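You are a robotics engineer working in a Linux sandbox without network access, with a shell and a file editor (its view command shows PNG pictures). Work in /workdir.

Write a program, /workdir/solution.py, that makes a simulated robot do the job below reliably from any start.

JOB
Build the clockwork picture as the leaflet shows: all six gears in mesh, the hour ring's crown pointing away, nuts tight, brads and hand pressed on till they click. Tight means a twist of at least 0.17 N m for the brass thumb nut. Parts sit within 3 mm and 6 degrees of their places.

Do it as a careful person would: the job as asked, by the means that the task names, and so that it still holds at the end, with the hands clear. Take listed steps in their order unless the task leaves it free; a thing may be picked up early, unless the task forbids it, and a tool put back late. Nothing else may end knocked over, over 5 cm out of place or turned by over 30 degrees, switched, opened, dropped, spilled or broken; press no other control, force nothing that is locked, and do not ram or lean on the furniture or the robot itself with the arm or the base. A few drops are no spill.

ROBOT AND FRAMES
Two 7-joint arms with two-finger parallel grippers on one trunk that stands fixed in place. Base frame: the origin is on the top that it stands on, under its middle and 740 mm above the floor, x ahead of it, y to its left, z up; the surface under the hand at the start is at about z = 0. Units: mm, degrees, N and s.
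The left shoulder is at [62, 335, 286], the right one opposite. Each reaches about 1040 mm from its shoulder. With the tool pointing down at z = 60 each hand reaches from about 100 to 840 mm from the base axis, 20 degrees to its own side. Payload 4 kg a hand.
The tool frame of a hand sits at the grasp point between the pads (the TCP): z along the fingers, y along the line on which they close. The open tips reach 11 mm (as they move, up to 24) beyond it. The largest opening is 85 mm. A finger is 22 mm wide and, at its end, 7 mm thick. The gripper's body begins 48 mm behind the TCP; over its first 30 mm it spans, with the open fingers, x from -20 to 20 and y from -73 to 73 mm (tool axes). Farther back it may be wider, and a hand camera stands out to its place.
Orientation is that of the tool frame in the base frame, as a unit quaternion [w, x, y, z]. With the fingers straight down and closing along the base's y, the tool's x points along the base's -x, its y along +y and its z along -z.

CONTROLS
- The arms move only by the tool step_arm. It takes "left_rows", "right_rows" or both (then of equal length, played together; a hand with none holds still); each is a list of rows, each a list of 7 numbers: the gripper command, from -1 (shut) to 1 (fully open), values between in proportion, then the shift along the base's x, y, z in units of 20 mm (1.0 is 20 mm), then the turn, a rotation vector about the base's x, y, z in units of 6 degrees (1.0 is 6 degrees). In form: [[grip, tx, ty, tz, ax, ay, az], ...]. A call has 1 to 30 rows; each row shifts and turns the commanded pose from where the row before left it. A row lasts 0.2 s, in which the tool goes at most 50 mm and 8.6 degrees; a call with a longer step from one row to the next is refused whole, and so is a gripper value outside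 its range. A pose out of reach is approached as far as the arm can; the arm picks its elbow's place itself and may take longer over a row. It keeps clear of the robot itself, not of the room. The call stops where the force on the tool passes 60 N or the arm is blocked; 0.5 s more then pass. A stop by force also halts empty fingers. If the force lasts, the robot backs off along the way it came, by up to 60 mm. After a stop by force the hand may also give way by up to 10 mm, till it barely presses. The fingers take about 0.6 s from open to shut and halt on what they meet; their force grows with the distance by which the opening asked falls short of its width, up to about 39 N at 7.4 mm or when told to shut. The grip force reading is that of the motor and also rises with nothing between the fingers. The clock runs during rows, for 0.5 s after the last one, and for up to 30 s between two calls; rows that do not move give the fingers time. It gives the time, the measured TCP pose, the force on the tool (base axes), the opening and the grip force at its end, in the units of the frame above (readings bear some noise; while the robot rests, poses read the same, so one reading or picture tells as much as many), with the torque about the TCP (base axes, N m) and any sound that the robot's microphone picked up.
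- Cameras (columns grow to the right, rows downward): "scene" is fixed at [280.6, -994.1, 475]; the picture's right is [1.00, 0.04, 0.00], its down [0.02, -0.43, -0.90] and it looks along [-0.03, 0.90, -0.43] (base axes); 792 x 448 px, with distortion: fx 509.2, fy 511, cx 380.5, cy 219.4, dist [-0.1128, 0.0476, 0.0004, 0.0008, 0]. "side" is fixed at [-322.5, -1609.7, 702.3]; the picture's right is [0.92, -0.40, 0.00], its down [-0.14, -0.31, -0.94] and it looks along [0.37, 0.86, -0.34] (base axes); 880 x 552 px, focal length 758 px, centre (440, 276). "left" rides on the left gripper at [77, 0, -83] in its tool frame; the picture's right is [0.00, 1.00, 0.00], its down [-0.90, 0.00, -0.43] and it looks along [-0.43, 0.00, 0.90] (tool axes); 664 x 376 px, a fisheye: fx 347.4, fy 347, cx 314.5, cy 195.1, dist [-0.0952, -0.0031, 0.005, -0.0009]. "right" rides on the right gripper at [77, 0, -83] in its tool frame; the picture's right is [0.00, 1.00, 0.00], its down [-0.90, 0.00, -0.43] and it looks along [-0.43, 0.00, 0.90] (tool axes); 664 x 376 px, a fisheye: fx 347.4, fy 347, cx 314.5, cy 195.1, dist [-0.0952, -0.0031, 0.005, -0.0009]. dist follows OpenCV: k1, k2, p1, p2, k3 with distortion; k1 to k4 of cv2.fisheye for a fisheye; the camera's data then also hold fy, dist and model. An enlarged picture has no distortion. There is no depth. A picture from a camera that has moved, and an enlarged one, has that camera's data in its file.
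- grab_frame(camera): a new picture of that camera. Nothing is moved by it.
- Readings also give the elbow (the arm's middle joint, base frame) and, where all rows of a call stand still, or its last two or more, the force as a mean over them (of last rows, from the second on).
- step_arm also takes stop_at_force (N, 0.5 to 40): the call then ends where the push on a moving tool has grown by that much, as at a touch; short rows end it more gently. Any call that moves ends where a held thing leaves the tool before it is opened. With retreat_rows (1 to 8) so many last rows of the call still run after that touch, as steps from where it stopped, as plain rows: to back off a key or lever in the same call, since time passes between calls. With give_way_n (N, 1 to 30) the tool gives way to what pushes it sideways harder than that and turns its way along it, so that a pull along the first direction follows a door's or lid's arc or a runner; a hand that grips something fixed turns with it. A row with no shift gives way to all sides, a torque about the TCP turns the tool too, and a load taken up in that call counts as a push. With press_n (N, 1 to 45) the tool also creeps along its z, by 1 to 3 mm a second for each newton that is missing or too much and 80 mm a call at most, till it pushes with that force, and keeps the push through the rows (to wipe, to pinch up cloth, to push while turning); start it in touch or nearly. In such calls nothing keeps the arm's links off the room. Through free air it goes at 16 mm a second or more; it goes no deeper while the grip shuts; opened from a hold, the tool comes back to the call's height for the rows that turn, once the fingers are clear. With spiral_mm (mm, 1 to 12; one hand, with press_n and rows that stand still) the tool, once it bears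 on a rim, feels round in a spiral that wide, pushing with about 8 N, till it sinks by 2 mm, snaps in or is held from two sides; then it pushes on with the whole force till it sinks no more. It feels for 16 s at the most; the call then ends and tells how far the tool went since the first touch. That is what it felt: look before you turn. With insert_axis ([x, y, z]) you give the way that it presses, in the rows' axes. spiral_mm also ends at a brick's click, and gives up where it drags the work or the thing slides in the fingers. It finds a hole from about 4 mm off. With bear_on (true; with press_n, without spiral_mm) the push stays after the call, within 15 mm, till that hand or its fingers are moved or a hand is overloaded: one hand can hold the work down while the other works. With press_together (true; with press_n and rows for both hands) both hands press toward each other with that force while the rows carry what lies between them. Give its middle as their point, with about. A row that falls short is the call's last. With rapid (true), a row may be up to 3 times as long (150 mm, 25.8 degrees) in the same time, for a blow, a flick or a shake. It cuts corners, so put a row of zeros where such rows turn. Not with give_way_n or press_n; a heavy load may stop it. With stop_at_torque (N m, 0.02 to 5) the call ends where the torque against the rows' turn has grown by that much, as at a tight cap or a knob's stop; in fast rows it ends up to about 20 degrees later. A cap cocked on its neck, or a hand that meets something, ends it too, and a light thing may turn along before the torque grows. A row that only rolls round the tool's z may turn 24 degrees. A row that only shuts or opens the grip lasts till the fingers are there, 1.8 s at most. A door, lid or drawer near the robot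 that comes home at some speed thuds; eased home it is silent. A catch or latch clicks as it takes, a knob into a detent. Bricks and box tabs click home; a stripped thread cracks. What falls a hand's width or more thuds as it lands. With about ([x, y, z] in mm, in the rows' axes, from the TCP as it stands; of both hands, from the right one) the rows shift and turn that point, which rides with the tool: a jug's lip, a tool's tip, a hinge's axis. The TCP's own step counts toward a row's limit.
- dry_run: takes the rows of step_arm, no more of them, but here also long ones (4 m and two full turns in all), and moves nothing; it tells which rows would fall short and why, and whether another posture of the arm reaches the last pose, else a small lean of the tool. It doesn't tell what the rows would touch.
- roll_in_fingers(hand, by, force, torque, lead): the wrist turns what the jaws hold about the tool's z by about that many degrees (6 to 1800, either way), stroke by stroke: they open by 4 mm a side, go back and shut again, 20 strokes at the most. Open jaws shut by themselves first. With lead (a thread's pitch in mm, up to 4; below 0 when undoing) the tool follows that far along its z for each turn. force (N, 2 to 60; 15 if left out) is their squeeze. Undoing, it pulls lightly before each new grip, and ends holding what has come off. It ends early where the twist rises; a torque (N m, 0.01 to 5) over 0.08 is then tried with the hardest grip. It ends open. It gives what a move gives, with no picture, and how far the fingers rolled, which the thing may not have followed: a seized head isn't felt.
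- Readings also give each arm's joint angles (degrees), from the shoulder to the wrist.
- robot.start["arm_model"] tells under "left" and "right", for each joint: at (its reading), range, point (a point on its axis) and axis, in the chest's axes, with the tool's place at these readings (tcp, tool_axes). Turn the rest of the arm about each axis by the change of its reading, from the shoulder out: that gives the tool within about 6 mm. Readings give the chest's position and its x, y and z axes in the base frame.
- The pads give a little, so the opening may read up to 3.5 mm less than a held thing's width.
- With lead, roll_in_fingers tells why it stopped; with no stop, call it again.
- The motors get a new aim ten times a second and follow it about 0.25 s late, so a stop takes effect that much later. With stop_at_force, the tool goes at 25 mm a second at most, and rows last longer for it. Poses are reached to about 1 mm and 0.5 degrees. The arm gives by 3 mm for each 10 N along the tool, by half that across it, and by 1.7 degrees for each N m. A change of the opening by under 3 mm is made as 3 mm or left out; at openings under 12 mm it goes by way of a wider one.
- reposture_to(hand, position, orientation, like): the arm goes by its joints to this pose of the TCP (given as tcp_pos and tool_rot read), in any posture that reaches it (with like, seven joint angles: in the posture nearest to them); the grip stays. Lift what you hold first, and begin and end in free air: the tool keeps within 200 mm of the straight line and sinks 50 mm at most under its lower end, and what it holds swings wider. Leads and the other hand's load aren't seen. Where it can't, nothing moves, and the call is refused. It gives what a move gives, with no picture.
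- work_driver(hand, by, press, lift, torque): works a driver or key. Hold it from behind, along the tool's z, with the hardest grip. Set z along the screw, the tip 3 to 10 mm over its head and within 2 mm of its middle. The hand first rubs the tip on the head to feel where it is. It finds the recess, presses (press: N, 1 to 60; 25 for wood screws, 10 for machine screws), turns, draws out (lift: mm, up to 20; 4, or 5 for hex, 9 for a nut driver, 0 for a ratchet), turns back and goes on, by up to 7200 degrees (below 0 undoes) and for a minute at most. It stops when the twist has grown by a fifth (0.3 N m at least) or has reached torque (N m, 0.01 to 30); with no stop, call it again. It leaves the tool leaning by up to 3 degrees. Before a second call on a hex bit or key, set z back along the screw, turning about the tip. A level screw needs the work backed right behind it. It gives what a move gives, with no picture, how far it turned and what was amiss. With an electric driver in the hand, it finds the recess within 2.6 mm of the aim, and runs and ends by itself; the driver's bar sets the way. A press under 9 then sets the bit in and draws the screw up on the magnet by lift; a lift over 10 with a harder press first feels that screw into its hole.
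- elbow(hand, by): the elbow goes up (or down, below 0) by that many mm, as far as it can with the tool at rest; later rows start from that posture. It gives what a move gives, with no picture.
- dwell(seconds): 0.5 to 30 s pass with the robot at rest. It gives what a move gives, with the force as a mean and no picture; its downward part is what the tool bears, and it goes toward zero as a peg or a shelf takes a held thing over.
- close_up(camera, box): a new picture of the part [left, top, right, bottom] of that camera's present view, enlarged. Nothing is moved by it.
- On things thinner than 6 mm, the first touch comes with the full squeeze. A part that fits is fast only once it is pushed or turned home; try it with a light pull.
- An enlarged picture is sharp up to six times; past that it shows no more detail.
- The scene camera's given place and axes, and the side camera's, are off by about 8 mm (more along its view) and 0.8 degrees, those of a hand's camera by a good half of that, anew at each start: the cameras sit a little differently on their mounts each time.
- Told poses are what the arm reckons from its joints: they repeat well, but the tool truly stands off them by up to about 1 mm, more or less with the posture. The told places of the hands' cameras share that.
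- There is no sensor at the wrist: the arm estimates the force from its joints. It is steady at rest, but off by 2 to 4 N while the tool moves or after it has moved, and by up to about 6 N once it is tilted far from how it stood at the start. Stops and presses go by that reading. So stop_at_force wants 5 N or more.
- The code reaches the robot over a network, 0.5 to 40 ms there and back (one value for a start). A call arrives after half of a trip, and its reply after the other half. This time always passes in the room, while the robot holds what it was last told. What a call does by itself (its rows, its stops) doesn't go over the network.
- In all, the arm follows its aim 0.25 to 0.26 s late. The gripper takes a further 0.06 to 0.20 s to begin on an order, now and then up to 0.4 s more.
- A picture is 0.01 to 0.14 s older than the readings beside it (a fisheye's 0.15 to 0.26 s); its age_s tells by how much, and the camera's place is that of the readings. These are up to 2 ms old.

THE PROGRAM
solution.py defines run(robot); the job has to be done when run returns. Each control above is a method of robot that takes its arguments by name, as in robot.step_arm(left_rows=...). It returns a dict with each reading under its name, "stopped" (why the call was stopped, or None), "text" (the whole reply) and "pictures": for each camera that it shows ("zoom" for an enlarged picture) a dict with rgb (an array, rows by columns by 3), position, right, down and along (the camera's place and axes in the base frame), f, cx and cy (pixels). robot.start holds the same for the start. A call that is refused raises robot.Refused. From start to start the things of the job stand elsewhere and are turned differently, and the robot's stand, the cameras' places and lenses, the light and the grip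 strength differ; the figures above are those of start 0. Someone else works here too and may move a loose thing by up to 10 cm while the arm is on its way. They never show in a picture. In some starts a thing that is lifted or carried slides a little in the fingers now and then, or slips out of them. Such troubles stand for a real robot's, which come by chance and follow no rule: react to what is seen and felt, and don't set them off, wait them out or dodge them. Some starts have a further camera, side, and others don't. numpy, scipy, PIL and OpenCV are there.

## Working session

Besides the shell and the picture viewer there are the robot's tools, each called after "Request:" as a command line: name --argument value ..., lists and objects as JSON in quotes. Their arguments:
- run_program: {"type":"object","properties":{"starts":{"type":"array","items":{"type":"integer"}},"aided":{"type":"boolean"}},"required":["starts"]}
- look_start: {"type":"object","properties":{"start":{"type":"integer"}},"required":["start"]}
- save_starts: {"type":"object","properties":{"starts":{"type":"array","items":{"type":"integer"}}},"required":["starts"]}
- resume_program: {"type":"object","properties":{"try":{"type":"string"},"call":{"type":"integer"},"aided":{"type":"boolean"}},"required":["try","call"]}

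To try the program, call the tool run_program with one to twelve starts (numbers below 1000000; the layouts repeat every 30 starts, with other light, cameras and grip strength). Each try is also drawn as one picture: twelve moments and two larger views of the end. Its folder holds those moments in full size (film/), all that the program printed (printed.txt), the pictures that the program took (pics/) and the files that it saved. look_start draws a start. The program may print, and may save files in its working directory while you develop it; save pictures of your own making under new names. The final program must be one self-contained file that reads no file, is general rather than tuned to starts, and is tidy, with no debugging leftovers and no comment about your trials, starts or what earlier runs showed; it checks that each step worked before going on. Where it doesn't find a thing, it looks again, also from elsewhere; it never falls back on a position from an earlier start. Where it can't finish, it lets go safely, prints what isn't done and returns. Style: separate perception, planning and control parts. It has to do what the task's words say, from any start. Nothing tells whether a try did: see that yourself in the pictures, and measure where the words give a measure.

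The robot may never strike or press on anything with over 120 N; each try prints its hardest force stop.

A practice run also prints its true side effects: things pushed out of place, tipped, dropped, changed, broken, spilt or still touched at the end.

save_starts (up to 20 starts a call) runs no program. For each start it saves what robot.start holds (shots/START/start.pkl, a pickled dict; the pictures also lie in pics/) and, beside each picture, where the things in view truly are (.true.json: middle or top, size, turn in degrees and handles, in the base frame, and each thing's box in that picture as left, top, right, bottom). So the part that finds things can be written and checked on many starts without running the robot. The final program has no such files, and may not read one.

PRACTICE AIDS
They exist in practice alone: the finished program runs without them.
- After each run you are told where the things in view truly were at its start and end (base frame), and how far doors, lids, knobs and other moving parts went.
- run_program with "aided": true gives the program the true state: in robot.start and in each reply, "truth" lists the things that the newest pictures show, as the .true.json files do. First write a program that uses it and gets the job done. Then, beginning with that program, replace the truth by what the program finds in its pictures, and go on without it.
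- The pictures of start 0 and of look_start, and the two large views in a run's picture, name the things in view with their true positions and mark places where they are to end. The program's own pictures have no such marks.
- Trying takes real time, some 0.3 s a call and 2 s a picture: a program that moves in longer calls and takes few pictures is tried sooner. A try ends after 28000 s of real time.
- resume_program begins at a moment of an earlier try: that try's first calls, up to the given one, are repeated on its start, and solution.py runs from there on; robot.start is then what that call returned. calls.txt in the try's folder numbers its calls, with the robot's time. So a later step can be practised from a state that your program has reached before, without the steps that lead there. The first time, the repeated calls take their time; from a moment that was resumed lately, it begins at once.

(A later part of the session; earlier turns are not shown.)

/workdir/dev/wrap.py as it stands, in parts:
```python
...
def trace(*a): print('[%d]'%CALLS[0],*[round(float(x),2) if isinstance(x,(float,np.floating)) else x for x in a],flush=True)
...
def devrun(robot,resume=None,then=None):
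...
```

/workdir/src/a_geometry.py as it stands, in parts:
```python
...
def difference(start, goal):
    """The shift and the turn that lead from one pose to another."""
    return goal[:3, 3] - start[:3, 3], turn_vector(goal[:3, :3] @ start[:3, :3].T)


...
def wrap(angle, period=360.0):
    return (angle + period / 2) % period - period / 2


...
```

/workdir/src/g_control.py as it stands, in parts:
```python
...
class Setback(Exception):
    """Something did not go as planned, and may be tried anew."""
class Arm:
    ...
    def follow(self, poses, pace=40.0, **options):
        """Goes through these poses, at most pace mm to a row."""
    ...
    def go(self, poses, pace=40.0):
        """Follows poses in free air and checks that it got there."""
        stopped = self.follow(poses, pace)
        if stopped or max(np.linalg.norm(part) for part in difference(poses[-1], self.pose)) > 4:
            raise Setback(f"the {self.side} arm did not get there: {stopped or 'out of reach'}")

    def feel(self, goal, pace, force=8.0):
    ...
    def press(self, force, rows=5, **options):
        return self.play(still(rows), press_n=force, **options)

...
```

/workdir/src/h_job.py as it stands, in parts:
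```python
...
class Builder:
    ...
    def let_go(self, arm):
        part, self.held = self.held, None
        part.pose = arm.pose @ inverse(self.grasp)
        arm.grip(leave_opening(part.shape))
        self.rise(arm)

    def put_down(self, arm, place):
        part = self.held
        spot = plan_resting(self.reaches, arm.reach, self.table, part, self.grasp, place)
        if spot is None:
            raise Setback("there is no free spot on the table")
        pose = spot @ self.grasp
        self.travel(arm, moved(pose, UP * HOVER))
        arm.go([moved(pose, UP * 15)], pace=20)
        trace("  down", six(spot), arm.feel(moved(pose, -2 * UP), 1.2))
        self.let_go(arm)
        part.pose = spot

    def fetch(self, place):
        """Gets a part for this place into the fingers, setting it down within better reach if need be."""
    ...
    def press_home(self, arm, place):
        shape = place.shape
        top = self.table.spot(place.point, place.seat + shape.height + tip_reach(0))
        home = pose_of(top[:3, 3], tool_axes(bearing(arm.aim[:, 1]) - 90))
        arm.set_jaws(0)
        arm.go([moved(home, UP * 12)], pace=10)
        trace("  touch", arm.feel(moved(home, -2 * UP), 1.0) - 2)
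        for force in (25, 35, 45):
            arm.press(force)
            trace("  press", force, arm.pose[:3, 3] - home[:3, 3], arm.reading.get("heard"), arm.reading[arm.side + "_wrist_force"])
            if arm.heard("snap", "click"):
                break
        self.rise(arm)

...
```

```bash
cd /workdir; cat src/c_view.py src/d_scene.py
```

```text
# ======================================================================== perception


class View:
    """A picture from a hand's camera, and where that camera was."""

    def __init__(self, picture, mount):
        axes = np.array([picture["right"], picture["down"], picture["along"]], float).T
        self.told = pose_of(picture["position"], Rotation.from_matrix(axes).as_matrix())
        self.pose = self.told @ mount
        self.focal = np.array([picture["f"], picture.get("fy", picture["f"])], float)
        self.centre = np.array([picture["cx"], picture["cy"]], float) - 0.5
        self.fisheye = picture["dist"] if picture.get("model") == "fisheye" else None
        self.rgb = np.asarray(picture["rgb"])
        lit = cv2.blur(self.rgb.max(axis=2), (3, 3)) > 6
        self.usable = cv2.erode(lit.astype(np.uint8), np.ones((5, 5), np.uint8), borderValue=0)
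        level = max(np.median(self.rgb[lit]), 30.0) if lit.any() else 30.0
        self.tone = np.sqrt(self.rgb.astype(np.float32) / np.float32(level)) * 100

    def at(self, pose):
        """The same lens in another place."""
        other = copy.copy(self)
        other.pose = pose
        return other

    @property
    def eye(self):
        return self.pose[:3, 3]

    def project(self, points):
        local = (np.asarray(points, float) - self.eye) @ self.pose[:3, :3]
        if self.fisheye is None:
            return local[..., :2] / np.maximum(local[..., 2:], 1e-3) * self.focal + self.centre
        off = np.linalg.norm(local[..., :2], axis=-1, keepdims=True) + 1e-9
        angle = np.arctan2(off, local[..., 2:])
        bent = angle * (1 + sum(k * np.minimum(angle, 1.3) ** (2 * i + 2) for i, k in enumerate(self.fisheye)))
        return local[..., :2] / off * bent * self.focal + self.centre

    def scale(self, point):
        """Pixels to the mm at this point."""
        return self.focal[0] / np.linalg.norm(np.asarray(point) - self.eye)

    def sample(self, image, pixels):
        grid = np.clip(pixels, -9, 9999).astype(np.float32)
        grid = grid if grid.ndim == 3 else grid[None]
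        values = cv2.remap(image, grid[..., 0], grid[..., 1], cv2.INTER_LINEAR)
        return values if pixels.ndim == 3 else values[0]

    def sees(self, pixels):
        return self.sample(self.usable, pixels) > 0

    def plane(self, pose, half, step):
        """Pixels of a grid in the pose's xy plane, x along its columns and y along its rows."""
        xs, ys = (np.arange(-round(h / step), round(h / step) + 1) * step for h in np.broadcast_to(half, 2))
        grid = np.stack([*np.meshgrid(xs, ys), np.zeros((len(ys), len(xs)))], axis=-1)
        return self.project(apply(pose, grid))

    def hide(self, corners):
        """Leaves out the part of the picture that the convex body with these corners covers."""
        shares = np.linspace(0, 1, 5)[:, None, None, None]
        points = (corners[None, :, None] * shares + corners[None, None] * (1 - shares)).reshape(-1, 3)
        points = points[(points - self.eye) @ self.pose[:3, 2] > 5]
        if len(points) > 2:
            pixels = np.clip(self.project(points), -9999, 9999).round().astype(np.int32)
            cv2.fillConvexPoly(self.usable, cv2.convexHull(pixels), 0)


def tip_reach(opening):
    """How far the fingertips stand beyond the TCP."""
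    return float(np.interp(opening, [0, 16, 30, 50, 70, 85], [24.0, 24.4, 23.7, 21.1, 16.2, 11.0]))


def finger_bodies(opening):
    """Convex bodies in the tool frame that cover the fingers and the palm."""
    tip, gap = tip_reach(opening), opening / 2 - 0.4
    bodies = [box_points((-22, 22), (-42, 42), (-50, -90)), box_points((-12, 12), (-12, 12), (-30, -60))]
    for side in (-1, 1):
        pad = box_points((-11.6, 11.6), (side * gap, side * (gap + 8.6)), (tip + 0.5, tip - 39))
        back = box_points((-8, 8), (side * gap, side * (gap + 16)), (tip - 5, tip - 39))
        links = np.vstack([box_points((-16, 16), (side * (gap + 3), side * (gap + 33)), (tip - 38,)),
                           box_points((-21, 21), (side * 4, side * 74), (-62,))])
        bodies += [pad, back, links]
    return bodies


def visible_edges(shape, pose, view):
    """The shape's edge samples that the shape itself does not hide from the camera."""
    points, normals, kinds = shape.edges[:, :3], shape.edges[:, 3:6], shape.edges[:, 6]
    rays = apply(inverse(pose), view.eye) - points
    shown = (kinds == RIM) | ((rays * normals).sum(axis=1) > 0.08 * np.linalg.norm(rays, axis=1))
    slopes = rays[:, :2] / np.maximum(rays[:, 2:], 1e-3)
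    for radius, bottom, top in shape.bosses:
        nearest = -(points[:, :2] * slopes).sum(axis=1) / ((slopes ** 2).sum(axis=1) + 1e-9)
        rise = np.clip(nearest, np.maximum(bottom - points[:, 2], 0), top - points[:, 2])
        inside = np.linalg.norm(points[:, :2] + slopes * rise[:, None], axis=1) < radius + 0.3
        shown &= ~(inside & (points[:, 2] < top - 0.1) & (kinds == RIM))
    return shape.edges[shown]


def edge_field(view, pose, half, step):
    """The picture's edges on a plane, as vectors of twice their angle and of length up to 1, and what is in view."""
    pixels = view.plane(pose, half, step)
    blur = max(0.5 * step * view.scale(pose[:3, 3]), 0.6)
    flat = cv2.GaussianBlur(view.sample(cv2.GaussianBlur(view.tone, (0, 0), blur), pixels), (0, 0), 0.7)
    gx, gy = cv2.Sobel(flat, cv2.CV_32F, 1, 0) / 8, cv2.Sobel(flat, cv2.CV_32F, 0, 1) / 8
    xx, yy, xy = (gx * gx).sum(axis=2), (gy * gy).sum(axis=2), (gx * gy).sum(axis=2)
    seen = cv2.erode(view.sees(pixels).astype(np.uint8), np.ones((3, 3), np.uint8))
    return np.array([(xx - yy) / (xx + yy + 9), 2 * xy / (xx + yy + 9), np.ones_like(xx)], np.float32) * seen


def match(view, shape, guess, reach, spin=180.0):
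    """Slides and spins the shape in its own plane to where its edges suit the picture best."""
    step = float(np.clip(shape.radius / 45, 0.35, 0.7))
    face = guess @ pose_of(UP * shape.face)
    eye = apply(inverse(face), view.eye)
    size = int((shape.radius + 18 + reach) / step) + 6
    picture = edge_field(view, face, size * step, step)

    def slide(angle, middle, span):
        spun = upright(np.zeros(3), angle)
        edges = visible_edges(shape, guess @ spun, view)
        points = apply(spun, edges[:, :3] - UP * shape.face) + [*middle * step, 0]
        flat = eye[:2] + (points[:, :2] - eye[:2]) * (eye[2] / (eye[2] - points[:, 2:]))
        cells = np.clip(np.round(flat / step).astype(int) + size - span, 0, 2 * (size - span))
        doubled = 2 * (np.arctan2(edges[:, 4], edges[:, 3]) + np.radians(angle))
        windows = sliding_window_view(picture, (2 * span + 1,) * 2, axis=(1, 2))[:, cells[:, 1], cells[:, 0]]
        scores = sum(np.tensordot(wave(doubled).astype(np.float32), part, 1)
                     for wave, part in zip((np.cos, np.sin), windows))
        _, score, _, cell = cv2.minMaxLoc(scores / np.maximum(windows[2].sum(axis=0), 0.4 * len(edges)))
        return score, angle, middle + np.array(cell) - span

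    spin, pace = min(spin, shape.period / 2), np.degrees(1.5 * step / shape.radius)
    angles = np.linspace(-spin, spin, 1 + 2 * int(spin / pace + 0.5)) if spin > pace else [0.0]
    found = (slide(angle, np.zeros(2), int(reach / step)) for angle in angles[::1 + len(angles) // 7])
    middle = max(found, key=lambda one: one[0])[2]
    _, angle, middle = max((slide(angle, middle, 4) for angle in angles), key=lambda one: one[0])
    return guess @ upright([*middle * step, 0], angle)


def find_edges(view, shape, pose, reach):
    """For each visible edge sample the likeliest edge across it: points, pixels, normals and sample count."""
    edges = visible_edges(shape, pose, view)
    points = apply(pose, edges[:, :3])
    pixels = view.project(points)
    along = view.project(points + 0.05 * np.cross(UP, edges[:, 3:6]) @ pose[:3, :3].T) - pixels
    normals = along[:, ::-1] * [1, -1] / (np.linalg.norm(along, axis=1, keepdims=True) + 1e-12)
    scale = view.scale(pose[:3, 3])
    blur, width = max(0.7, 0.07 * scale), max(reach * scale, 1.5)
    offsets = np.linspace(-width, width, 25)
    lines = pixels[:, None] + offsets[None, :, None] * normals[:, None]
    smooth = cv2.GaussianBlur(view.tone, (0, 0), blur)
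    lead = normals[:, None] * blur
    strength = np.linalg.norm(view.sample(smooth, lines + lead) - view.sample(smooth, lines - lead), axis=2)
    before, here, after = strength[:, :-2], strength[:, 1:-1], strength[:, 2:]
    merit = here * (here >= before) * (here > after) * (1 - 0.7 * (offsets[1:-1] / width) ** 2)
    peak = (np.arange(len(edges)), merit.argmax(axis=1))
    fine = 0.5 * (before[peak] - after[peak]) / np.minimum(before[peak] - 2 * here[peak] + after[peak], -1e-6)
    found = pixels + normals * (offsets[1:-1][peak[1]] + fine * (offsets[1] - offsets[0]))[:, None]
    seen = view.sees(lines[:, ::12]).all(axis=1)
    good = seen & (merit[peak] > 2.5)
    return edges[good, :3], found[good], normals[good], int(seen.sum())


@dataclass
class Fit:
    pose: np.ndarray
    quality: float  # the share of the samples in view that lie on an edge
    extent: float   # the share of all samples that do

    @property
    def good(self):
        return self.quality > 0.6 and self.extent > 0.25


def refine(view, shape, start, prior, slack, axes=np.eye(3)):
    """Fits all six freedoms to the edges; slack tells how far along these axes each may lie from the prior pose."""
    def posed(change):
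        return pose_of(prior[:3, 3] + axes @ change[:3], turn(axes @ change[3:]) @ prior[:3, :3])

    def misses(change):
        return ((view.project(apply(posed(change), points)) - pixels) * normals).sum(axis=1) / scale

    change = (np.array(difference(prior, start)) @ axes).ravel()
    scale = view.scale(start[:3, 3])
    noise, stiffness = max(0.12, 0.35 / scale), 1 / np.square(slack)
    for reach in (1.0, 0.6, 0.35, 0.3):
        points, pixels, normals, count = find_edges(view, shape, posed(change), reach)
        if len(points) < 8:
            return Fit(start, 0.0, 0.0)
        for _ in range(4):
            miss = misses(change)
            slopes = np.stack([(misses(change + 0.01 * unit) - miss) / 0.01 for unit in np.eye(6)], axis=1)
            weights = 1 / (1 + (miss / max(noise, reach / 3)) ** 2) / (3 * noise) ** 2
            change = change - np.linalg.solve(slopes.T @ (slopes * weights[:, None]) + np.diag(stiffness),
                                              slopes.T @ (weights * miss) + stiffness * change)
    support = (np.abs(misses(change)) < 1.7 * noise).sum()
    return Fit(posed(change), support / max(count, 1), support / len(shape.edges))


def measure_resting(view, shape, guess, reach):
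    """Fits a part that lies as level and as high as the guess."""
    found = match(view, shape, guess, reach)
    return refine(view, shape, found, found, (2, 2, 0.2, 0.2, 0.2, 5))


def has_colour(view, shape, pose):
    """Whether the part differs from the table round it as its kind should."""
    own, around = (np.median(view.sample(view.rgb, view.project(apply(pose, circle(*ring)[:, :3]))), axis=0) + 4
                   for ring in (shape.swatch, (shape.radius + 9, 0)))
    red, green, blue = np.log(own / around)
    return np.linalg.norm((np.array([red - green, blue - green, green]) - COLOURS[shape.colour]) / COLOUR_SPREAD) < 2


def identify(view, middle, radius):
    """The kind and pose of the part in this spot of the table, or None."""
    best = (0.0, None)
    for shape in KIT:
        if 0.55 * shape.radius - 2 < radius < 1.4 * shape.radius + 14:
            for height in (BATTEN_TOP, 0.0) if shape is RING else (0.0,):
                reach = 8 + 0.45 * shape.radius + 0.6 * max(radius - shape.radius, 0)
                fit = measure_resting(view, shape, upright([*middle[:2], height]), reach)
                score = fit.quality * fit.extent * len(shape.edges)
                if fit.good and fit.extent > 0.42 and score > best[0] and has_colour(view, shape, fit.pose):
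                    best = (score, (shape, fit.pose))
    return best[1]

def tealness(view, blur):
    red, green, _ = cv2.split(cv2.GaussianBlur(view.rgb.astype(np.float32), (0, 0), blur))
    return (green - red) / (green + red + 10)


def teal_share(view, full):
    """From 0 for what is as teal as the table to 1 for what is more so by full."""
    teal = tealness(view, 1.0)
    return np.clip((teal - np.median(teal[view.usable > 0]) - 0.03) / full, 0, 1).astype(np.float32)


def rough_board(views):
    """The board's pose to within a centimetre, from its teal face; None if it is not in view."""
    step, margin, best = 4.0, 4, (0.55, None)
    inside = np.ones((2 * int(BOARD_HALF[1] / step) + 1, 2 * int(BOARD_HALF[0] / step) + 1), np.float32)
    pattern = np.pad(inside, margin, constant_values=-1) / inside.size
    shares = [teal_share(view, 0.2) for view in views]
    for yaw in range(-45, 46, 2):
        frame = upright([350, 0, BOARD_TOP], yaw)
        total, count = 0, 1e-3
        for view, share in zip(views, shares):
            pixels = view.plane(frame, (360, 520), step)
            total, count = total + view.sample(share, pixels) * view.sees(pixels), count + view.sees(pixels)
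        scores = cv2.matchTemplate((total / count).astype(np.float32), pattern, cv2.TM_CCORR)
        _, score, _, cell = cv2.minMaxLoc(scores)
        if score > best[0]:
            best = (score, frame @ upright([*(np.array(cell) - (np.array(scores.shape[::-1]) - 1) / 2) * step, 0]))
    return best[1]


def find_dots(view, board, margin):
    """Small copper dots on the board's face, as points in the board's frame."""
    step = 0.35
    pixels = view.plane(board, BOARD_HALF + margin, step)
    flat = cv2.GaussianBlur(-view.sample(tealness(view, 0.6), pixels), (0, 0), 0.5 / step)
    ring = cv2.circle(np.zeros((21, 21), np.uint8), (10, 10), 9, 1)
    lift = (flat - cv2.dilate(flat, ring)) * cv2.erode(view.sees(pixels).astype(np.uint8), ring)
    peaks = (lift > 0.05) & (flat == cv2.dilate(flat, np.ones((9, 9), np.uint8)))
    dots = []
    for row, column in np.argwhere(peaks[8:-8, 8:-8]) + 8:
        patch = flat[row - 8:row + 9, column - 8:column + 9]
        moments = cv2.moments(np.clip(patch - flat[row, column] + 0.7 * lift[row, column], 0, 0.35 * lift[row, column]))
        cell = np.array([column, row]) - 8 + np.array([moments["m10"], moments["m01"]]) / moments["m00"]
        dots.append([*(cell - (np.array(flat.shape[::-1]) - 1) / 2) * step, 0])
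    return np.array(dots).reshape(-1, 3)


def find_rivets(view, board, rough=False):
    """The rivets that show, as their points in the board's frame and their pixels."""
    reach = 30 if rough else 6
    dots = find_dots(view, board, reach)
    best = (0, [], [])
    for size, yaw in itertools.product(np.arange(0.93, 1.07, 0.01), range(-5, 6)) if rough else [(1, 0)]:
        offsets = (dots[None] - apply(upright(np.zeros(3), yaw), RIVETS * size)[:, None]).reshape(-1, 3)
        pairs = np.flatnonzero(np.linalg.norm(offsets, axis=1) < reach)
        votes = np.clip(1 - (np.linalg.norm(offsets[pairs, None] - offsets[pairs], axis=2) / 2.5) ** 2, 0, 1)
        if len(pairs) and votes.sum(axis=1).max() > best[0]:
            best = (votes.sum(axis=1).max(), *np.divmod(pairs[votes[votes.sum(axis=1).argmax()] > 0], len(dots)))
    return RIVETS[best[1]], view.project(apply(board, dots[best[2]]))


def rivet_misses(view, board, points, pixels):
    """How far the seen rivets lie from those of this board pose, in tenths of a mm."""
    return 10 * (view.project(apply(board, points)) - pixels).ravel() / view.scale(board[:3, 3])


def fit_board(view, board):
    """The board's pose as this picture shows it, near the given one; None if too few rivets show."""
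    points, pixels = find_rivets(view, board)
    if len(points) < 3:
        return None
    slack = np.array([1.5, 1.5, 0.4, 0.12, 0.12, 0.5])
    fit = least_squares(lambda change: np.r_[rivet_misses(view, nudged(board, change), points, pixels), change / slack],
                        np.zeros(6), loss="soft_l1", f_scale=2.0)
    return nudged(board, fit.x)


def calibrate(sightings, board):
    """The camera's true seat on the hand and the board's pose, from rivets seen from several sides."""
    def board_at(values):
        return nudged(board, [*values[6:8], 0, 0, 0, values[8]])

    def misses(values):
        seats = values[:6] + values[9:].reshape(-1, 6) * [0.3, 0.3, 0.3, 0.06, 0.06, 0.06]
        seen = [rivet_misses(view.at(nudged(view.told, seat)), board_at(values), points, pixels)
                for (view, points, pixels), seat in zip(sightings, seats)]
        return np.concatenate(seen + [values[9:], values[:6] / [8, 8, 8, 0.6, 0.6, 0.6]])

    values = least_squares(misses, np.zeros(9 + 6 * len(sightings))).x
    fit = least_squares(misses, values, loss="soft_l1", f_scale=2.0)
    return nudged(np.eye(4), fit.x[:6]), board_at(fit.x), float(np.sqrt(np.mean(np.minimum(fit.fun ** 2, 100)))) / 10


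def find_leaflet(views):
    """The leaflet's pose, from the teal patches printed on it; None if it is not in view."""
    step = 6.0
    pattern = np.full((int(LEAFLET_LENGTH / step), int(LEAFLET_WIDTH / step) + 1), -1, np.float32)
    for left, right, top, bottom in np.round(np.array(LEAFLET_PATCHES) / step).astype(int):
        pattern[top:bottom, left:right] = 1
    slope = np.array([np.sin(np.radians(LEAFLET_LEAN)), 0, np.cos(np.radians(LEAFLET_LEAN))])
    face = pose_of(slope * LEAFLET_LENGTH / 2, np.c_[[0, -1, 0], -slope, np.cross([0, 1, 0], slope)])
    shares = [teal_share(view, 0.06) for view in views]

    def slide(distance, yaw):
        frame, scores = upright(heading(yaw) * distance, yaw), 0
        for view, share in zip(views, shares):
            pixels = view.plane(frame @ face, (900, LEAFLET_LENGTH / 2), step)[:len(pattern)]
            scores += cv2.matchTemplate(view.sample(share, pixels) * view.sees(pixels), pattern, cv2.TM_CCORR)[0]
        side = ((len(scores) - 1) / 2 - scores.argmax()) * step
        return float(scores.max()) / (pattern > 0).sum(), distance, yaw, frame @ upright([0, side, 0])

    best = max((slide(distance, yaw) for distance in range(380, 660, 16) for yaw in range(-40, 41, 5)),
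               key=lambda found: found[0])
    best = max((slide(best[1] + further, best[2] + yaw) for further in range(-12, 13, 3) for yaw in range(-4, 5)),
               key=lambda found: found[0])
    return best[3], best[0]


def easel_corners(leaflet, margin):
    back, top = (LEAFLET_LENGTH + margin) * heading(90 - LEAFLET_LEAN)[:2]
    sides = (-LEAFLET_WIDTH / 2 - margin, LEAFLET_WIDTH / 2 + margin)
    return apply(leaflet, np.vstack([box_points((-margin, EASEL_DEPTH + margin), sides, (0,)),
                                     box_points((back - margin, back + margin), sides, (top,))]))


def find_blobs(view):
    """Spots on the table that differ from it, as middle and radius, the nearest first."""
    step, frame = 2.0, upright([340, 0, 5])
    pixels = view.plane(frame, (420, 900), step)
    flat = view.sample(view.rgb, pixels)
    sharpness = np.minimum(*(np.linalg.norm(np.gradient(pixels, axis=axis), axis=2) for axis in (0, 1))) / step
    seen = view.sees(pixels) & (sharpness > 0.33)
    core = (slice(150, -150), slice(70, -90))
    if seen[core].sum() < 500:
        return []
    table = np.median(flat[core][seen[core]], axis=0)
    flat[~seen] = table
    colour = cv2.GaussianBlur(np.log(flat.astype(np.float32) + 8), (0, 0), 0.8)
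    contrast = colour - np.log(cv2.medianBlur(flat, 61).astype(np.float32) + 8)
    odd = ((np.abs(contrast).max(axis=2) > 0.25) | (np.ptp(contrast, axis=2) > 0.14)) & seen
    odd = cv2.morphologyEx(odd.astype(np.uint8), cv2.MORPH_CLOSE, np.ones((3, 3), np.uint8))
    bare = (np.ptp(colour - np.log(table + 8), axis=2) < 0.12) & (odd == 0)
    blobs = []
    for contour in cv2.findContours(odd, cv2.RETR_EXTERNAL, cv2.CHAIN_APPROX_NONE)[0]:
        cell, radius = cv2.minEnclosingCircle(contour)
        area = cv2.contourArea(cv2.convexHull(contour))
        if area * step ** 2 < 90 or radius * step > 95 or area < 0.55 * radius ** 2:
            continue
        around = (cv2.circle(np.zeros_like(odd), np.round(cell).astype(int), int(radius) + 5, 1, 3) > 0) & seen
        if bare[around].sum() > 0.65 * around.sum():
            middle = apply(frame, [*(np.array(cell) - (np.array(odd.shape[::-1]) - 1) / 2) * step, 0])
            blobs.append((middle, radius * step))
    return sorted(blobs, key=lambda blob: apart(blob[0], view.eye))
```

```bash
cd /workdir; cat dev/tl.py dev/off.py dev/mont.py; ls runs/015_start6 runs/014_start6; tail -60 runs/015_start6/printed.txt; sed -n 240,275p runs/015_start6/calls.txt | cut -c1-220
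```

```text
import glob,json,sys,time
src=''.join(open(f).read() for f in sorted(glob.glob('/workdir/src/*.py')))
exec(compile(src,'src','exec'))
np.set_printoptions(precision=2,suppress=True,linewidth=170)
def load(f):
    p=json.load(open(f[:-4]+'.json')); p['rgb']=cv2.imread(f)[:,:,::-1].copy(); return p
def draw(v,shape,pose,im=None,col=(0,255,255)):
    im=v.rgb.copy() if im is None else im
    e=visible_edges(shape,pose,v); uv=v.project(apply(pose,e[:,:3])); ok=v.sees(uv)
    for (u,w),o in zip(uv,ok):
        if abs(u)<5000 and abs(w)<5000: cv2.circle(im,(int(u*16),int(w*16)),24,col if o else (255,0,0),-1,cv2.LINE_AA,4)
    return im
def sheet(ims,n,s,name='/workdir/pics/m.png'):
    out=[]
    for im in ims:
        k=s/max(im.shape[:2]); im=cv2.resize(im,None,fx=k,fy=k,interpolation=cv2.INTER_AREA); c=np.zeros((s,s,3),np.uint8); c[:im.shape[0],:im.shape[1]]=im[:s,:s]; out.append(c)
    while len(out)%n: out.append(np.zeros_like(out[0]))
    cv2.imwrite(name,np.vstack([np.hstack(out[i:i+n]) for i in range(0,len(out),n)])[:,:,::-1])
def six(p): return np.r_[p[:3,3],turn_vector(p[:3,:3])]
TOLD=pose_of([77.2,-1.1,-81.7],Rotation.from_matrix(np.array([[0,1,0],[-.9033,0,-.429],[-.429,0,.9033]]).T).as_matrix())
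def revive(x):
    if isinstance(x,dict) and 'view' in x:
        v=View.__new__(View); v.__dict__.update(x['view']); lit=v.rgb.max(axis=2)>6
        v.tone=np.sqrt(v.rgb.astype(np.float32)/np.float32(max(np.median(v.rgb[lit]),30)))*100; return v
    if isinstance(x,list): return [revive(y) for y in x]
    return x
def loadlog(run):
    import pickle
    return revive(pickle.load(open(glob.glob('/workdir/runs/%s*/log.pkl'%run)[0],'rb')))
def truth_of(start):
    T={}
    for f in glob.glob(f'/workdir/shots/{start}/pics/*.true.json'):
        for t in json.load(open(f))['things']: T[(t['name'],tuple(t['centre']))]=t
    return list(T.values())
exec(open('/workdir/dev/wrap.py').read())
def offline(run,call):
    st=pickle.load(open(glob.glob('/workdir/runs/%s*/state_%d.pkl'%(run,call))[0],'rb'))
    R=[Reach(st['model'],s) for s in ('left','right')]; t=Table([r.shoulder for r in R]); t.board,t.leaflet=st['board'],st['leaflet']
    t.parts=[Part(KINDS[k],p,STEPS[s] if s is not None else None) for k,p,s in st['parts']]
    return R,t,st
import sys,cv2,numpy as np,glob
def mont(files,n,s,name='pics/m.png'):
    ims=[]
    for f in files:
        im=cv2.imread(f); k=s/im.shape[1]; im=cv2.resize(im,(s,int(im.shape[0]*k)),interpolation=cv2.INTER_AREA)
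        c=np.zeros((s,s,3),np.uint8); c[:im.shape[0]]=im[:s]; cv2.putText(c,f.split('/')[-1][:-4],(3,14),0,0.45,(255,255,0),1); ims.append(c)
    while len(ims)%n: ims.append(np.zeros_like(ims[0]))
    cv2.imwrite(name,np.vstack([np.hstack(ims[i:i+n]) for i in range(0,len(ims),n)]))
if __name__=='__main__':
    run=glob.glob('runs/%s_*'%sys.argv[1] if '_' not in sys.argv[1] else 'runs/'+sys.argv[1])[0]; n=int(sys.argv[2]); s=int(sys.argv[3])
    files=[]
    for a in sys.argv[4:]:
        files+=sorted(glob.glob(run+'/pics/%s_*.png'%a.zfill(3))) if a.isdigit() else sorted(glob.glob(run+'/'+a))
    mont(files,n,s)
runs/014_start6:
calls.txt
film.png
log.pkl
printed.txt
solution.py
state_135.pkl
state_181.pkl
state_198.pkl
state_213.pkl
state_228.pkl

runs/015_start6:
calls.txt
film.png
log.pkl
printed.txt
solution.py
state_230.pkl
state_246.pkl
[230] == step 5 broad copper gear t 402.2
[233]   lies broad copper gear right [ 414.71 -399.22   -0.05    0.05    0.03    3.05] 0.93 0.93 [-11.1  360.21  56.1   44.13  -0.02]
[235]     feel [-0.11 -0.08 -0.35] [-2.2, -0.3, 0.9] None
[236]   opening 15.2 [-0.01 -0.18 -0.25]
[237]   held [ 0.14 -0.27 31.65] [-0.15 -0.05  0.13  0.01  0.01 -0.16] 0.94 0.59
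[240]   board [315.27   0.16  17.79   0.03   0.08  -0.23]
[241]   held [-0.01 -0.32 31.78] [-0.09  0.04  0.57  0.03 -0.06 -0.05] 0.95 0.61
[243]     feel [ 0.31 -0.16  0.45] [-1.3, 0.5, 1.5] None
[243]   short -0.55 [ 0.31 -0.16] [-1.3, 0.5, 1.5] None
[246]   seat [ 0.02  0.01 -0.23 -0.09  0.13 39.34] 0.89 0.89
[246] == step 6 enamel brad t 433.2
[248]   lies enamel brad right [151.62 -40.81   0.04   0.01  -0.01  -4.2 ] 0.96 0.7 [ 72.38 304.49  50.62 -36.32  -0.01]
[250]     feel [ 0.08  0.01 -0.54] [-1.7, 0.7, -0.5] None
[251]   opening 15.9 [ 0.08  0.01 -0.34]
[252]   held [-0.06 -0.09 26.06] [-0.2  -0.32 -0.07 -0.01  0.08  0.16] 0.93 0.53
[255]   board [314.56   0.16  18.07   0.02   0.08  -0.18]
[256]   held [-0.26 -0.41 25.98] [ 0.33  0.1  -0.74  0.01  0.07  0.27] 0.95 0.53
[258]     feel [0.27 0.37 2.61] [-1.4, 0.0, 1.4] stopped in row 12 (right hand): the force on the tool changed by as mu
[258]   short 1.61 [0.27 0.37] [-1.4, 0.0, 1.4] stopped in row 12 (right hand): the force on the tool changed by as much as was asked; the commanded pose now lies on the row's line, as far along as the tool got
[262]     feel [0.55 0.41 2.2 ] [-0.7, 0.1, 4.1] None
[262]   touch 0.2
[263]     heard snap
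[263]   press 25 [ 0.55  0.31 -1.3 ] snap [-3.6, -4.5, 24.9]
setback: the right arm did not get there: out of reach
[268]   lies enamel brad left [327.32  15.78  36.16   0.17   0.05  15.65] 0.94 0.69 [-49.68 413.25  86.76 -45.41   0.16]
[270]     feel [0.38 0.02 1.04] [-1.1, 1.8, -0.4] None
[271]   opening 15.6 [0.38 0.02 1.04]
[272]   held [-0.02  0.46 27.44] [ 0.94 -0.42  0.   -0.01  0.07  0.28] 0.92 0.52
setback: the board does not show
setback: the board does not show
setback: the board does not show
setback: the board does not show
240 423.9 s close_up
241 424.0 s close_up
242 425.4 s step_arm
243 430.8 s step_arm
244 431.7 s step_arm
245 433.2 s step_arm
246 433.2 s close_up
247 436.2 s step_arm
248 436.2 s close_up
249 437.8 s step_arm
250 440.7 s step_arm
251 441.9 s step_arm
252 441.9 s close_up
253 443.7 s step_arm
254 445.8 s step_arm
255 445.9 s close_up
256 446.0 s close_up
257 447.6 s step_arm
258 450.5 s step_arm
259 451.6 s step_arm
260 453.2 s step_arm
261 454.7 s step_arm
262 458.4 s step_arm
263 459.9 s step_arm
264 461.3 s step_arm
265 463.4 s step_arm
266 469.2 s step_arm
267 474.5 s step_arm
268 474.6 s close_up
269 476.2 s step_arm
270 479.3 s step_arm
271 480.4 s step_arm
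272 480.4 s close_up
273 482.1 s step_arm
274 484.8 s step_arm
275 484.8 s close_up
```

View /workdir/start0/pics/000_scene.png

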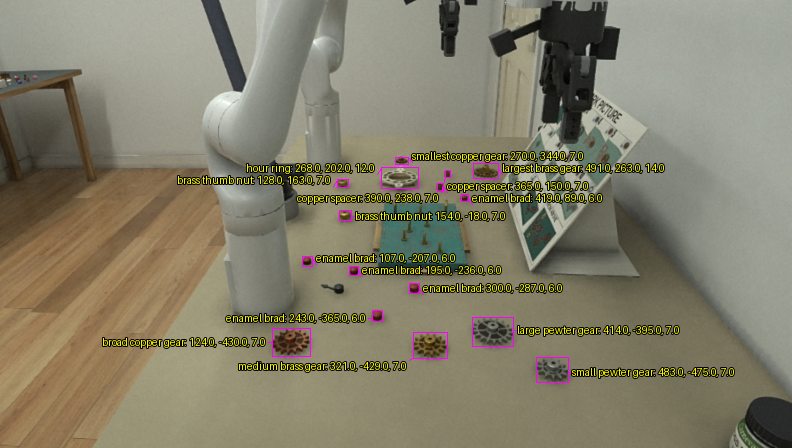

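```bash
cd /workdir; python - <<'E'
import re
p='src/g_control.py'; s=open(p).read()
s=s.replace('''        stopped = self.follow(poses, pace)
        if stopped or max(np.linalg.norm(part) for part in difference(poses[-1], self.pose)) > 4:
            raise Setback(f"the {self.side} arm did not get there: {stopped or 'out of reach'}")
''','''        for way in (poses, poses[-1:]):
            stopped = self.follow(way, pace)
            if stopped:
                break
            if max(np.linalg.norm(part) for part in difference(poses[-1], self.pose)) < 3:
                return
            trace("    again", difference(poses[-1], self.pose))
        raise Setback(f"the {self.side} arm did not get there: {stopped or 'out of reach'}")
''')
open(p,'w').write(s)
p='src/h_job.py'; s=open(p).read()
s=s.replace('''        for force in (25, 35, 45):
            arm.press(force)
''','''        for force in (25, 35, 45):
            arm.press(force)
            trace(arm.reading["text"][:400])
''')
s=s.replace('''        self.let_go(arm)
        if shape in (BRAD, HAND):
''','''        self.let_go(arm)
        part.place = place
        if shape in (BRAD, HAND):
''')
open(p,'w').write(s)
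E
cat > solution.py <<'E'
exec(open('/workdir/dev/wrap.py').read())
def run(robot): devrun(robot,('015',246))
E
```

```text
(no output)
```

Request:
resume_program --try "015_start6" --call 246 --aided true

```text
start 6: the program ran to its end; ended at 1165 s after 552 calls; force stops 0; side effects: none; picture: runs/016_start6/film.png
truly, at the start (base frame, mm): largest brass gear middle [393.0, 180.0, 14.0], turned 87.0 degrees; large pewter gear middle [130.0, -422.0, 7.0], turned -96.0 degrees; smallest copper gear middle [478.0, 289.0, 7.0], turned 115.0 degrees; medium brass gear middle [284.0, -259.0, 7.0], turned -104.0 degrees; small pewter gear middle [102.0, -225.0, 7.0], turned 19.0 degrees; broad copper gear middle [415.0, -400.0, 7.0], turned -42.0 degrees; copper spacer middle [97.0, 62.0, 7.0], turned -79.0 degrees; copper spacer middle [407.0, 397.0, 7.0], turned -131.0 degrees; hour ring middle [265.0, 302.0, 12.0], turned 0.0 degrees; enamel brad middle [155.0, -121.0, 6.0], turned -3.0 degrees; enamel brad middle [107.0, -113.0, 6.0], turned 136.0 degrees; enamel brad middle [242.0, -187.0, 6.0], turned -6.0 degrees; enamel brad middle [152.0, -41.0, 6.0], turned 146.0 degrees; enamel brad middle [438.0, -8.0, 6.0], turned -83.0 degrees; brass thumb nut middle [183.0, 14.0, 7.0], turned -132.0 degrees; brass thumb nut middle [159.0, 327.0, 7.0], turned -108.0 degrees
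truly, at the end (base frame, mm): largest brass gear middle [314.0, 73.0, 34.0], turned 164.0 degrees; large pewter gear middle [326.0, 16.0, 27.0], turned -60.0 degrees; smallest copper gear middle [291.0, -9.0, 27.0], turned -106.0 degrees; medium brass gear middle [282.0, -44.0, 27.0], turned -91.0 degrees; small pewter gear middle [320.0, -57.0, 27.0], turned -70.0 degrees; broad copper gear middle [416.0, -400.0, 7.0], turned -28.0 degrees; copper spacer middle [261.0, 73.0, 25.0], turned 11.0 degrees; copper spacer middle [367.0, 73.0, 25.0], turned -26.0 degrees; hour ring middle [287.0, 247.0, 10.0], turned -15.0 degrees; enamel brad middle [282.0, -44.0, 40.0], turned 90.0 degrees; enamel brad middle [291.0, -8.0, 40.0], turned -120.0 degrees; enamel brad middle [346.0, -90.0, 40.0], turned 120.0 degrees; enamel brad middle [326.0, 16.0, 40.0], turned 165.0 degrees; enamel brad middle [320.0, -56.0, 40.0], turned 135.0 degrees; brass thumb nut middle [183.0, 14.0, 7.0], turned -132.0 degrees; brass thumb nut middle [159.0, 327.0, 7.0], turned -108.0 degrees
p 11 copper spacer t 626.7
[358]   lies copper spacer left [406.67 397.29  -0.03  -0.     0.01  -0.16] 1.0 0.77 [  11.34  353.43   52.06 -121.51   -0.01]
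[360]     feel [ 0.43 -0.19 -0.24] [-1.4, 0.3, -0.9] None
[361]   opening 14.8 [ 0.53 -0.29 -0.24]
[362]   held [-0.16  0.41 27.64] [ 0.01 -0.43  0.04 -0.03  0.   -0.01] 0.99 0.64
[365]   board [315.5    0.43  17.69   0.01   0.02   0.12]
[366]   held [-0.15 -0.02 27.67] [-0.1  -0.25 -0.51 -0.04  0.13 -0.  ] 0.99 0.63
[369]     feel [0.51 0.21 0.96] [-1.1, 1.8, 3.2] None
[369]   short -0.04 [0.51 0.21] [-1.1, 1.8, 3.2] None
[372]   seat [  0.23   0.31  -0.45   0.02   0.04 103.77] 0.82 0.6
[372] == step 12 copper spacer t 654.8
[374]   lies copper spacer left [97.81 62.48 -0.03  0.02 -0.   -0.33] 0.99 0.79 [-81.97 269.52  52.06  -8.35   0.01]
[376]     feel [ 0.49 -0.18 -0.54] [1.1, 1.1, 1.2] None
[377]   opening 14.8 [ 0.49 -0.28 -0.44]
[378]   held [-0.2   0.57 27.43] [-0.19 -0.54  0.06 -0.02  0.04  0.  ] 1.0 0.64
[381]   board [315.61   0.47  17.65   0.05   0.03   0.12]
[382]   held [-0.39  0.03 27.49] [ 0.29 -0.56  0.17 -0.07  0.16  0.02] 1.0 0.64
[384]     feel [ 0.16 -0.39 19.6 ] [-0.8, 0.8, 1.0] stopped in row 18 (left hand): the force on the tool changed by as muc
[384]   short 18.6 [ 0.16 -0.39] [-0.8, 0.8, 1.0] stopped in row 18 (left hand): the force on the tool changed by as much as was asked; the commanded pose now lies on the row's line, as far along as the tool got
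[385]   spiral -0.0 [-1.34  2.01] stopped in row 2 (left hand): it sank and bears again, or is held from two sides; the commanded pose is now the measured one
[388]   seat [-0.14  1.48  2.26 -0.04  0.44 89.81] 0.8 0.62
[388] == step 13 hour ring t 687.4
[392]   lies hour ring right [264.76 294.98   8.86   0.22  -0.11  89.86] 0.76 0.66 [ 74.95 647.6   55.18  15.21  -0.17]
[394]     feel [0.34 0.03 0.46] [-1.9, -0.1, 0.7] None
[395]   opening 19.6 [0.34 0.13 0.66]
[396]   held [-0.2  35.56 22.48] [ 0.35 -0.53  0.29  0.08 -0.08 -0.22] 0.71 0.48
[400]     feel [ 0.41  0.72 10.87] [-1.1, -1.0, 1.3] stopped in row 11 (right hand): the force on the tool changed by as mu
[400]   down [285.12 240.41   0.     0.     0.    75.12] 10.87
[406]   lies hour ring left [284.17 241.55   0.    -0.01  -0.01  77.38] 0.27 0.26 [-23.39 277.27  49.18  78.5    0.  ]
setback: the hour ring was not where it had been
setback: no hour ring is to be seen
setback: no hour ring is to be seen
setback: no hour ring is to be seen
setback: no hour ring is to be seen
```

```bash
cd /workdir; cut -c1-260 runs/016_start6/printed.txt | head -120; ls runs/016_start6 runs/016_start6/pics | head -80
```

```text
[248] == step 6 enamel brad t 433.2
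[249]     again (array([-0.05, -0.  , 13.28]), array([-0.04, -0.24,  0.31]))
[251]   lies enamel brad right [151.61 -40.71   0.05   0.01  -0.01  -4.15] 0.96 0.7 [ 72.38 304.49  50.62 -36.32  -0.01]
[253]     feel [ 0.69 -0.09  0.65] [-0.1, -0.1, 0.9] None
[254]   opening 15.9 [0.69 0.01 0.75]
[255]   held [-0.58 -0.35 27.15] [-0.27  0.07 -0.1   0.01  0.04  0.2 ] 0.95 0.55
[258]   board [314.55   0.25  17.76  -0.01   0.09  -0.22]
[259]   held [-0.84 -0.28 27.05] [ 0.72 -0.15 -0.87 -0.01  0.03  0.2 ] 0.95 0.54
[261]     feel [0.6  0.67 2.69] [-2.2, -1.7, 7.0] None
[261]   short 1.69 [0.6  0.67] [-2.2, -1.7, 7.0] None
[265]     feel [-0.05  0.63  2.5 ] [-0.3, -0.3, 1.4] stopped in row 15 (right hand): the force on the tool changed by as mu
[265]   touch 0.5
[266]     heard snap
[266] clock: 459.3
left_tcp_pos: [272.2, 582.7, 335.0]
left_tool_rot: [0.0, 0.951, 0.311, 0.001]
left_wrist_force: [-1.9, 0.1, 0.1]
left_mean force: [-1.94, 0.15, 0.07]
left_torque: [0.07, -0.29, -0.06]
left_opening: 23.6
left_finger_force: 0.1
left_joint angles: [-59.0, 3.2, -9.4, 98.1, 0.5, 78.7, 13.4]
left_elbow: [67.2, 351.9, 705.9]
right_tcp_pos: [326.9, 16.3, 68.1]
right_tool_rot: [0.002, 0.885, 0
[266]   press 25 [ 0.25  0.73 -1.4 ] snap [-5.2, -5.2, 24.4]
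[267]     again (array([ -0.3,  -0.4, -10.7]), array([ 0.1 ,  0.05, -0.  ]))
[269]   seat [ 0.6   0.22  0.49  0.03  0.09 15.38] 0.92 0.68
[269] == step 7 enamel brad t 461.8
[273]   lies enamel brad left [ 107.58 -112.11    0.04    0.02   -0.01  -13.51] 0.91 0.68 [ -83.78  444.61   50.61 -109.33    0.01]
[275]     feel [ 0.12  0.01 -0.24] [-0.4, 1.0, 1.1] None
[276]   opening 15.6 [ 0.12  0.01 -0.24]
[277]   held [ 0.05 -0.09 26.16] [-0.24  0.17 -0.05  0.    0.13  0.09] 0.9 0.49
[280]   board [315.63   0.63  18.     0.04  -0.07   0.11]
[281]   held [-0.19  0.09 26.11] [ 0.03 -0.18 -0.84 -0.01  0.07  0.13] 0.9 0.48
[283]     feel [ 0.36 -0.42  2.96] [-2.4, 1.9, 5.1] None
[283]   short 1.96 [ 0.36 -0.42] [-2.4, 1.9, 5.1] None
[287]     feel [-0.45  0.05  3.5 ] [-1.0, 1.1, 2.4] stopped in row 13 (left hand): the force on the tool changed by as muc
[287]   touch 1.5
[288]     heard snap
[288] clock: 501.7
left_tcp_pos: [291.9, -8.6, 69.6]
left_tool_rot: [-0.003, 0.71, -0.704, 0.001]
left_wrist_force: [-4.0, 6.2, 25.0]
left_mean force: [-3.54, 5.41, 21.04]
left_torque: [-0.03, -0.11, 0.07]
left_opening: 0.0
left_finger_force: 35.1
left_joint angles: [34.3, 37.8, -31.0, 111.0, 30.3, 39.5, 5.4]
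left_elbow: [274.9, 191.0, 619.9]
right_tcp_pos: [272.6, -583.0, 333.9]
right_tool_rot: [0.001,
[288]   press 25 [-0.65  0.05  0.1 ] snap [-4.0, 6.2, 25.0]
[289]     again (array([-0.2,  0.3, -9.3]), array([-0.08,  0.24,  0.  ]))
[291]   seat [ 0.05 -0.41  0.69 -0.02  0.   89.85] 0.93 0.69
[291] == step 8 enamel brad t 504.1
[293]   lies enamel brad left [ 155.76 -119.96    0.05    0.01   -0.01   -2.73] 0.92 0.68 [-77.97 459.53  50.61 -94.63   0.01]
[295]     feel [ 0.44  0.06 -0.65] [-1.4, 0.0, 0.6] None
[296]   opening 15.6 [ 0.54  0.06 -0.55]
[297]   held [ 0.55 -0.09 25.85] [ 0.31  0.26 -0.02 -0.    0.13  0.21] 0.86 0.47
[300]   board [315.15   0.55  18.11   0.03  -0.01   0.15]
[301]   held [ 0.86  0.17 25.83] [ 0.23 -0.03 -0.79 -0.    0.17  0.02] 0.92 0.5
[303]     feel [ 0.43 -0.64  2.48] [-2.3, 1.7, 5.4] None
[303]   short 1.48 [ 0.43 -0.64] [-2.3, 1.7, 5.4] None
[307]     feel [ 0.18 -0.78  3.5 ] [-1.7, 1.0, 2.2] stopped in row 15 (left hand): the force on the tool changed by as muc
[307]   touch 1.5
[308]     heard snap
[308] clock: 533.4
left_tcp_pos: [282.9, -45.1, 69.5]
left_tool_rot: [0.0, 0.769, -0.639, -0.001]
left_wrist_force: [-5.3, 6.4, 25.8]
left_mean force: [-4.73, 5.34, 20.92]
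left_torque: [0.1, -0.2, 0.12]
left_opening: 0.0
left_finger_force: 35.1
left_joint angles: [40.6, 39.2, -27.5, 106.0, 26.1, 41.3, -3.5]
left_elbow: [264.0, 163.0, 614.0]
right_tcp_pos: [272.6, -583.0, 333.9]
right_tool_rot: [0.001, 0
[308]   press 25 [ 0.28 -0.68  0.  ] snap [-5.3, 6.4, 25.8]
[309]     again (array([ -0.3,   0.4, -10.5]), array([-0.01,  0.16,  0.  ]))
[311]   seat [ 0.3  -0.32  0.84 -0.04  0.06 89.97] 0.93 0.69
[311] == step 9 enamel brad t 535.9
[315]   lies enamel brad right [437.51  -8.14   0.04  -0.     0.01   6.77] 0.95 0.69 [ 40.51 496.49  50.61 126.67  -0.  ]
[317]     feel [ 0.09  0.14 -1.74] [-2.7, -0.2, 0.6] None
[318]   opening 15.9 [ 0.09  0.14 -1.74]
[319]   held [-0.04 -0.14 24.66] [ 0.38  0.23 -0.06  0.01  0.1   0.13] 0.88 0.49
[323]   board [315.16   0.26  17.85  -0.01   0.04  -0.17]
[324]   held [ 0.34  0.09 24.6 ] [ 0.47 -0.34 -0.33  0.02  0.27  0.01] 0.95 0.53
[326]     feel [0.66 0.11 2.87] [0.0, -0.3, 1.0] stopped in row 12 (right hand): the force on the tool changed by as mu
[326]   short 1.87 [0.66 0.11] [0.0, -0.3, 1.0] stopped in row 12 (right hand): the force on the tool changed by as much as was asked; the commanded pose now lies on the row's line, as far along as the tool got
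[330]     feel [0.41 0.07 2.3 ] [-3.0, 0.5, 4.4] None
[330]   touch 0.3
[331]     heard snap
[331] clock: 581.8
left_tcp_pos: [272.0, 582.3, 335.3]
left_tool_rot: [0.0, 0.967, 0.255, 0.002]
left_wrist_force: [-0.9, -0.7, -1.3]
left_mean force: [-0.9, -0.67, -1.29]
left_torque: [0.17, -0.16, 0.02]
left_opening: 0.0
left_finger_force: 36.4
left_joint angles: [-41.2, 2.5, 9.5, 98.7, -0.5, 78.6, 21.3]
left_elbow: [71.1, 346.9, 706.2]
right_tcp_pos: [320.8, -57.1, 68.2]
right_tool_rot: [0.001, 0.976
[331]   press 25 [ 0.51 -0.13 -1.3 ] snap [-5.4, -4.9, 25.2]
[332]     again (array([ -0.2,  -0.4, -10.8]), array([0.09, 0.14, 0.11]))
[334]   seat [   0.48   -0.17    0.36   -0.04    0.16 -135.05] 0.99 0.73
[334] == step 10 enamel brad t 584.2
[338]   lies enamel brad left [ 242.46 -186.05    0.03   -0.01    0.01   -6.39] 0.92 0.68 [ -70.4   547.23   50.6  -113.6    -0.  ]
[340]     feel [ 0.34 -0.35 -0.33] [-1.1, 1.2, 0.3] None
[341]   opening 15.9 [ 0.34 -0.25 -0.33]
[342]   held [ 0.31  0.33 26.07] [-0.26 -0.31 -0.04  0.    0.16  0.1 ] 0.87 0.48
[345]   board [315.25  -0.61  18.67  -0.02  -0.     0.7 ]
[346]   held [ 0.05  0.03 26.02] [-0.1   0.1  -0.63  0.02  0.35 -0.33] 0.92 0.51
[348]     feel [-0.43  0.11  2.22] [-1.1, 1.6, 4.3] None
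[348]   short 1.22 [-0.43  0.11] [-1.1, 1.6, 4.3] None
[352]     feel [-0.46 -0.66  3.8 ] [-2.4, 1.7, 7.0] None
[352]   touch 1.8
runs/016_start6:
calls.txt
film
film.png
log.pkl
pics
printed.txt
solution.py
state_248.pkl
state_269.pkl
state_291.pkl
state_311.pkl
state_334.pkl
state_356.pkl
state_372.pkl
state_388.pkl

runs/016_start6/pics:
284_zoom.json
284_zoom.png
285_left.json
285_left.png
286_right.json
286_right.png
289_zoom.json
289_zoom.png
293_zoom.json
293_zoom.png
296_zoom.json
296_zoom.png
297_zoom.json
297_zoom.png
308_zoom.json
308_zoom.png
312_zoom.json
312_zoom.png
317_zoom.json
317_zoom.png
320_zoom.json
320_zoom.png
321_zoom.json
321_zoom.png
331_zoom.json
331_zoom.png
334_zoom.json
334_zoom.png
338_zoom.json
338_zoom.png
341_zoom.json
341_zoom.png
342_zoom.json
342_zoom.png
353_zoom.json
353_zoom.png
357_zoom.json
357_zoom.png
361_zoom.json
361_zoom.png
366_zoom.json
366_zoom.png
367_zoom.json
367_zoom.png
377_zoom.json
377_zoom.png
382_zoom.json
382_zoom.png
386_zoom.json
386_zoom.png
389_zoom.json
389_zoom.png
390_zoom.json
390_zoom.png
400_zoom.json
400_zoom.png
403_zoom.json
403_zoom.png
407_zoom.json
407_zoom.png
410_zoom.json
410_zoom.png
```

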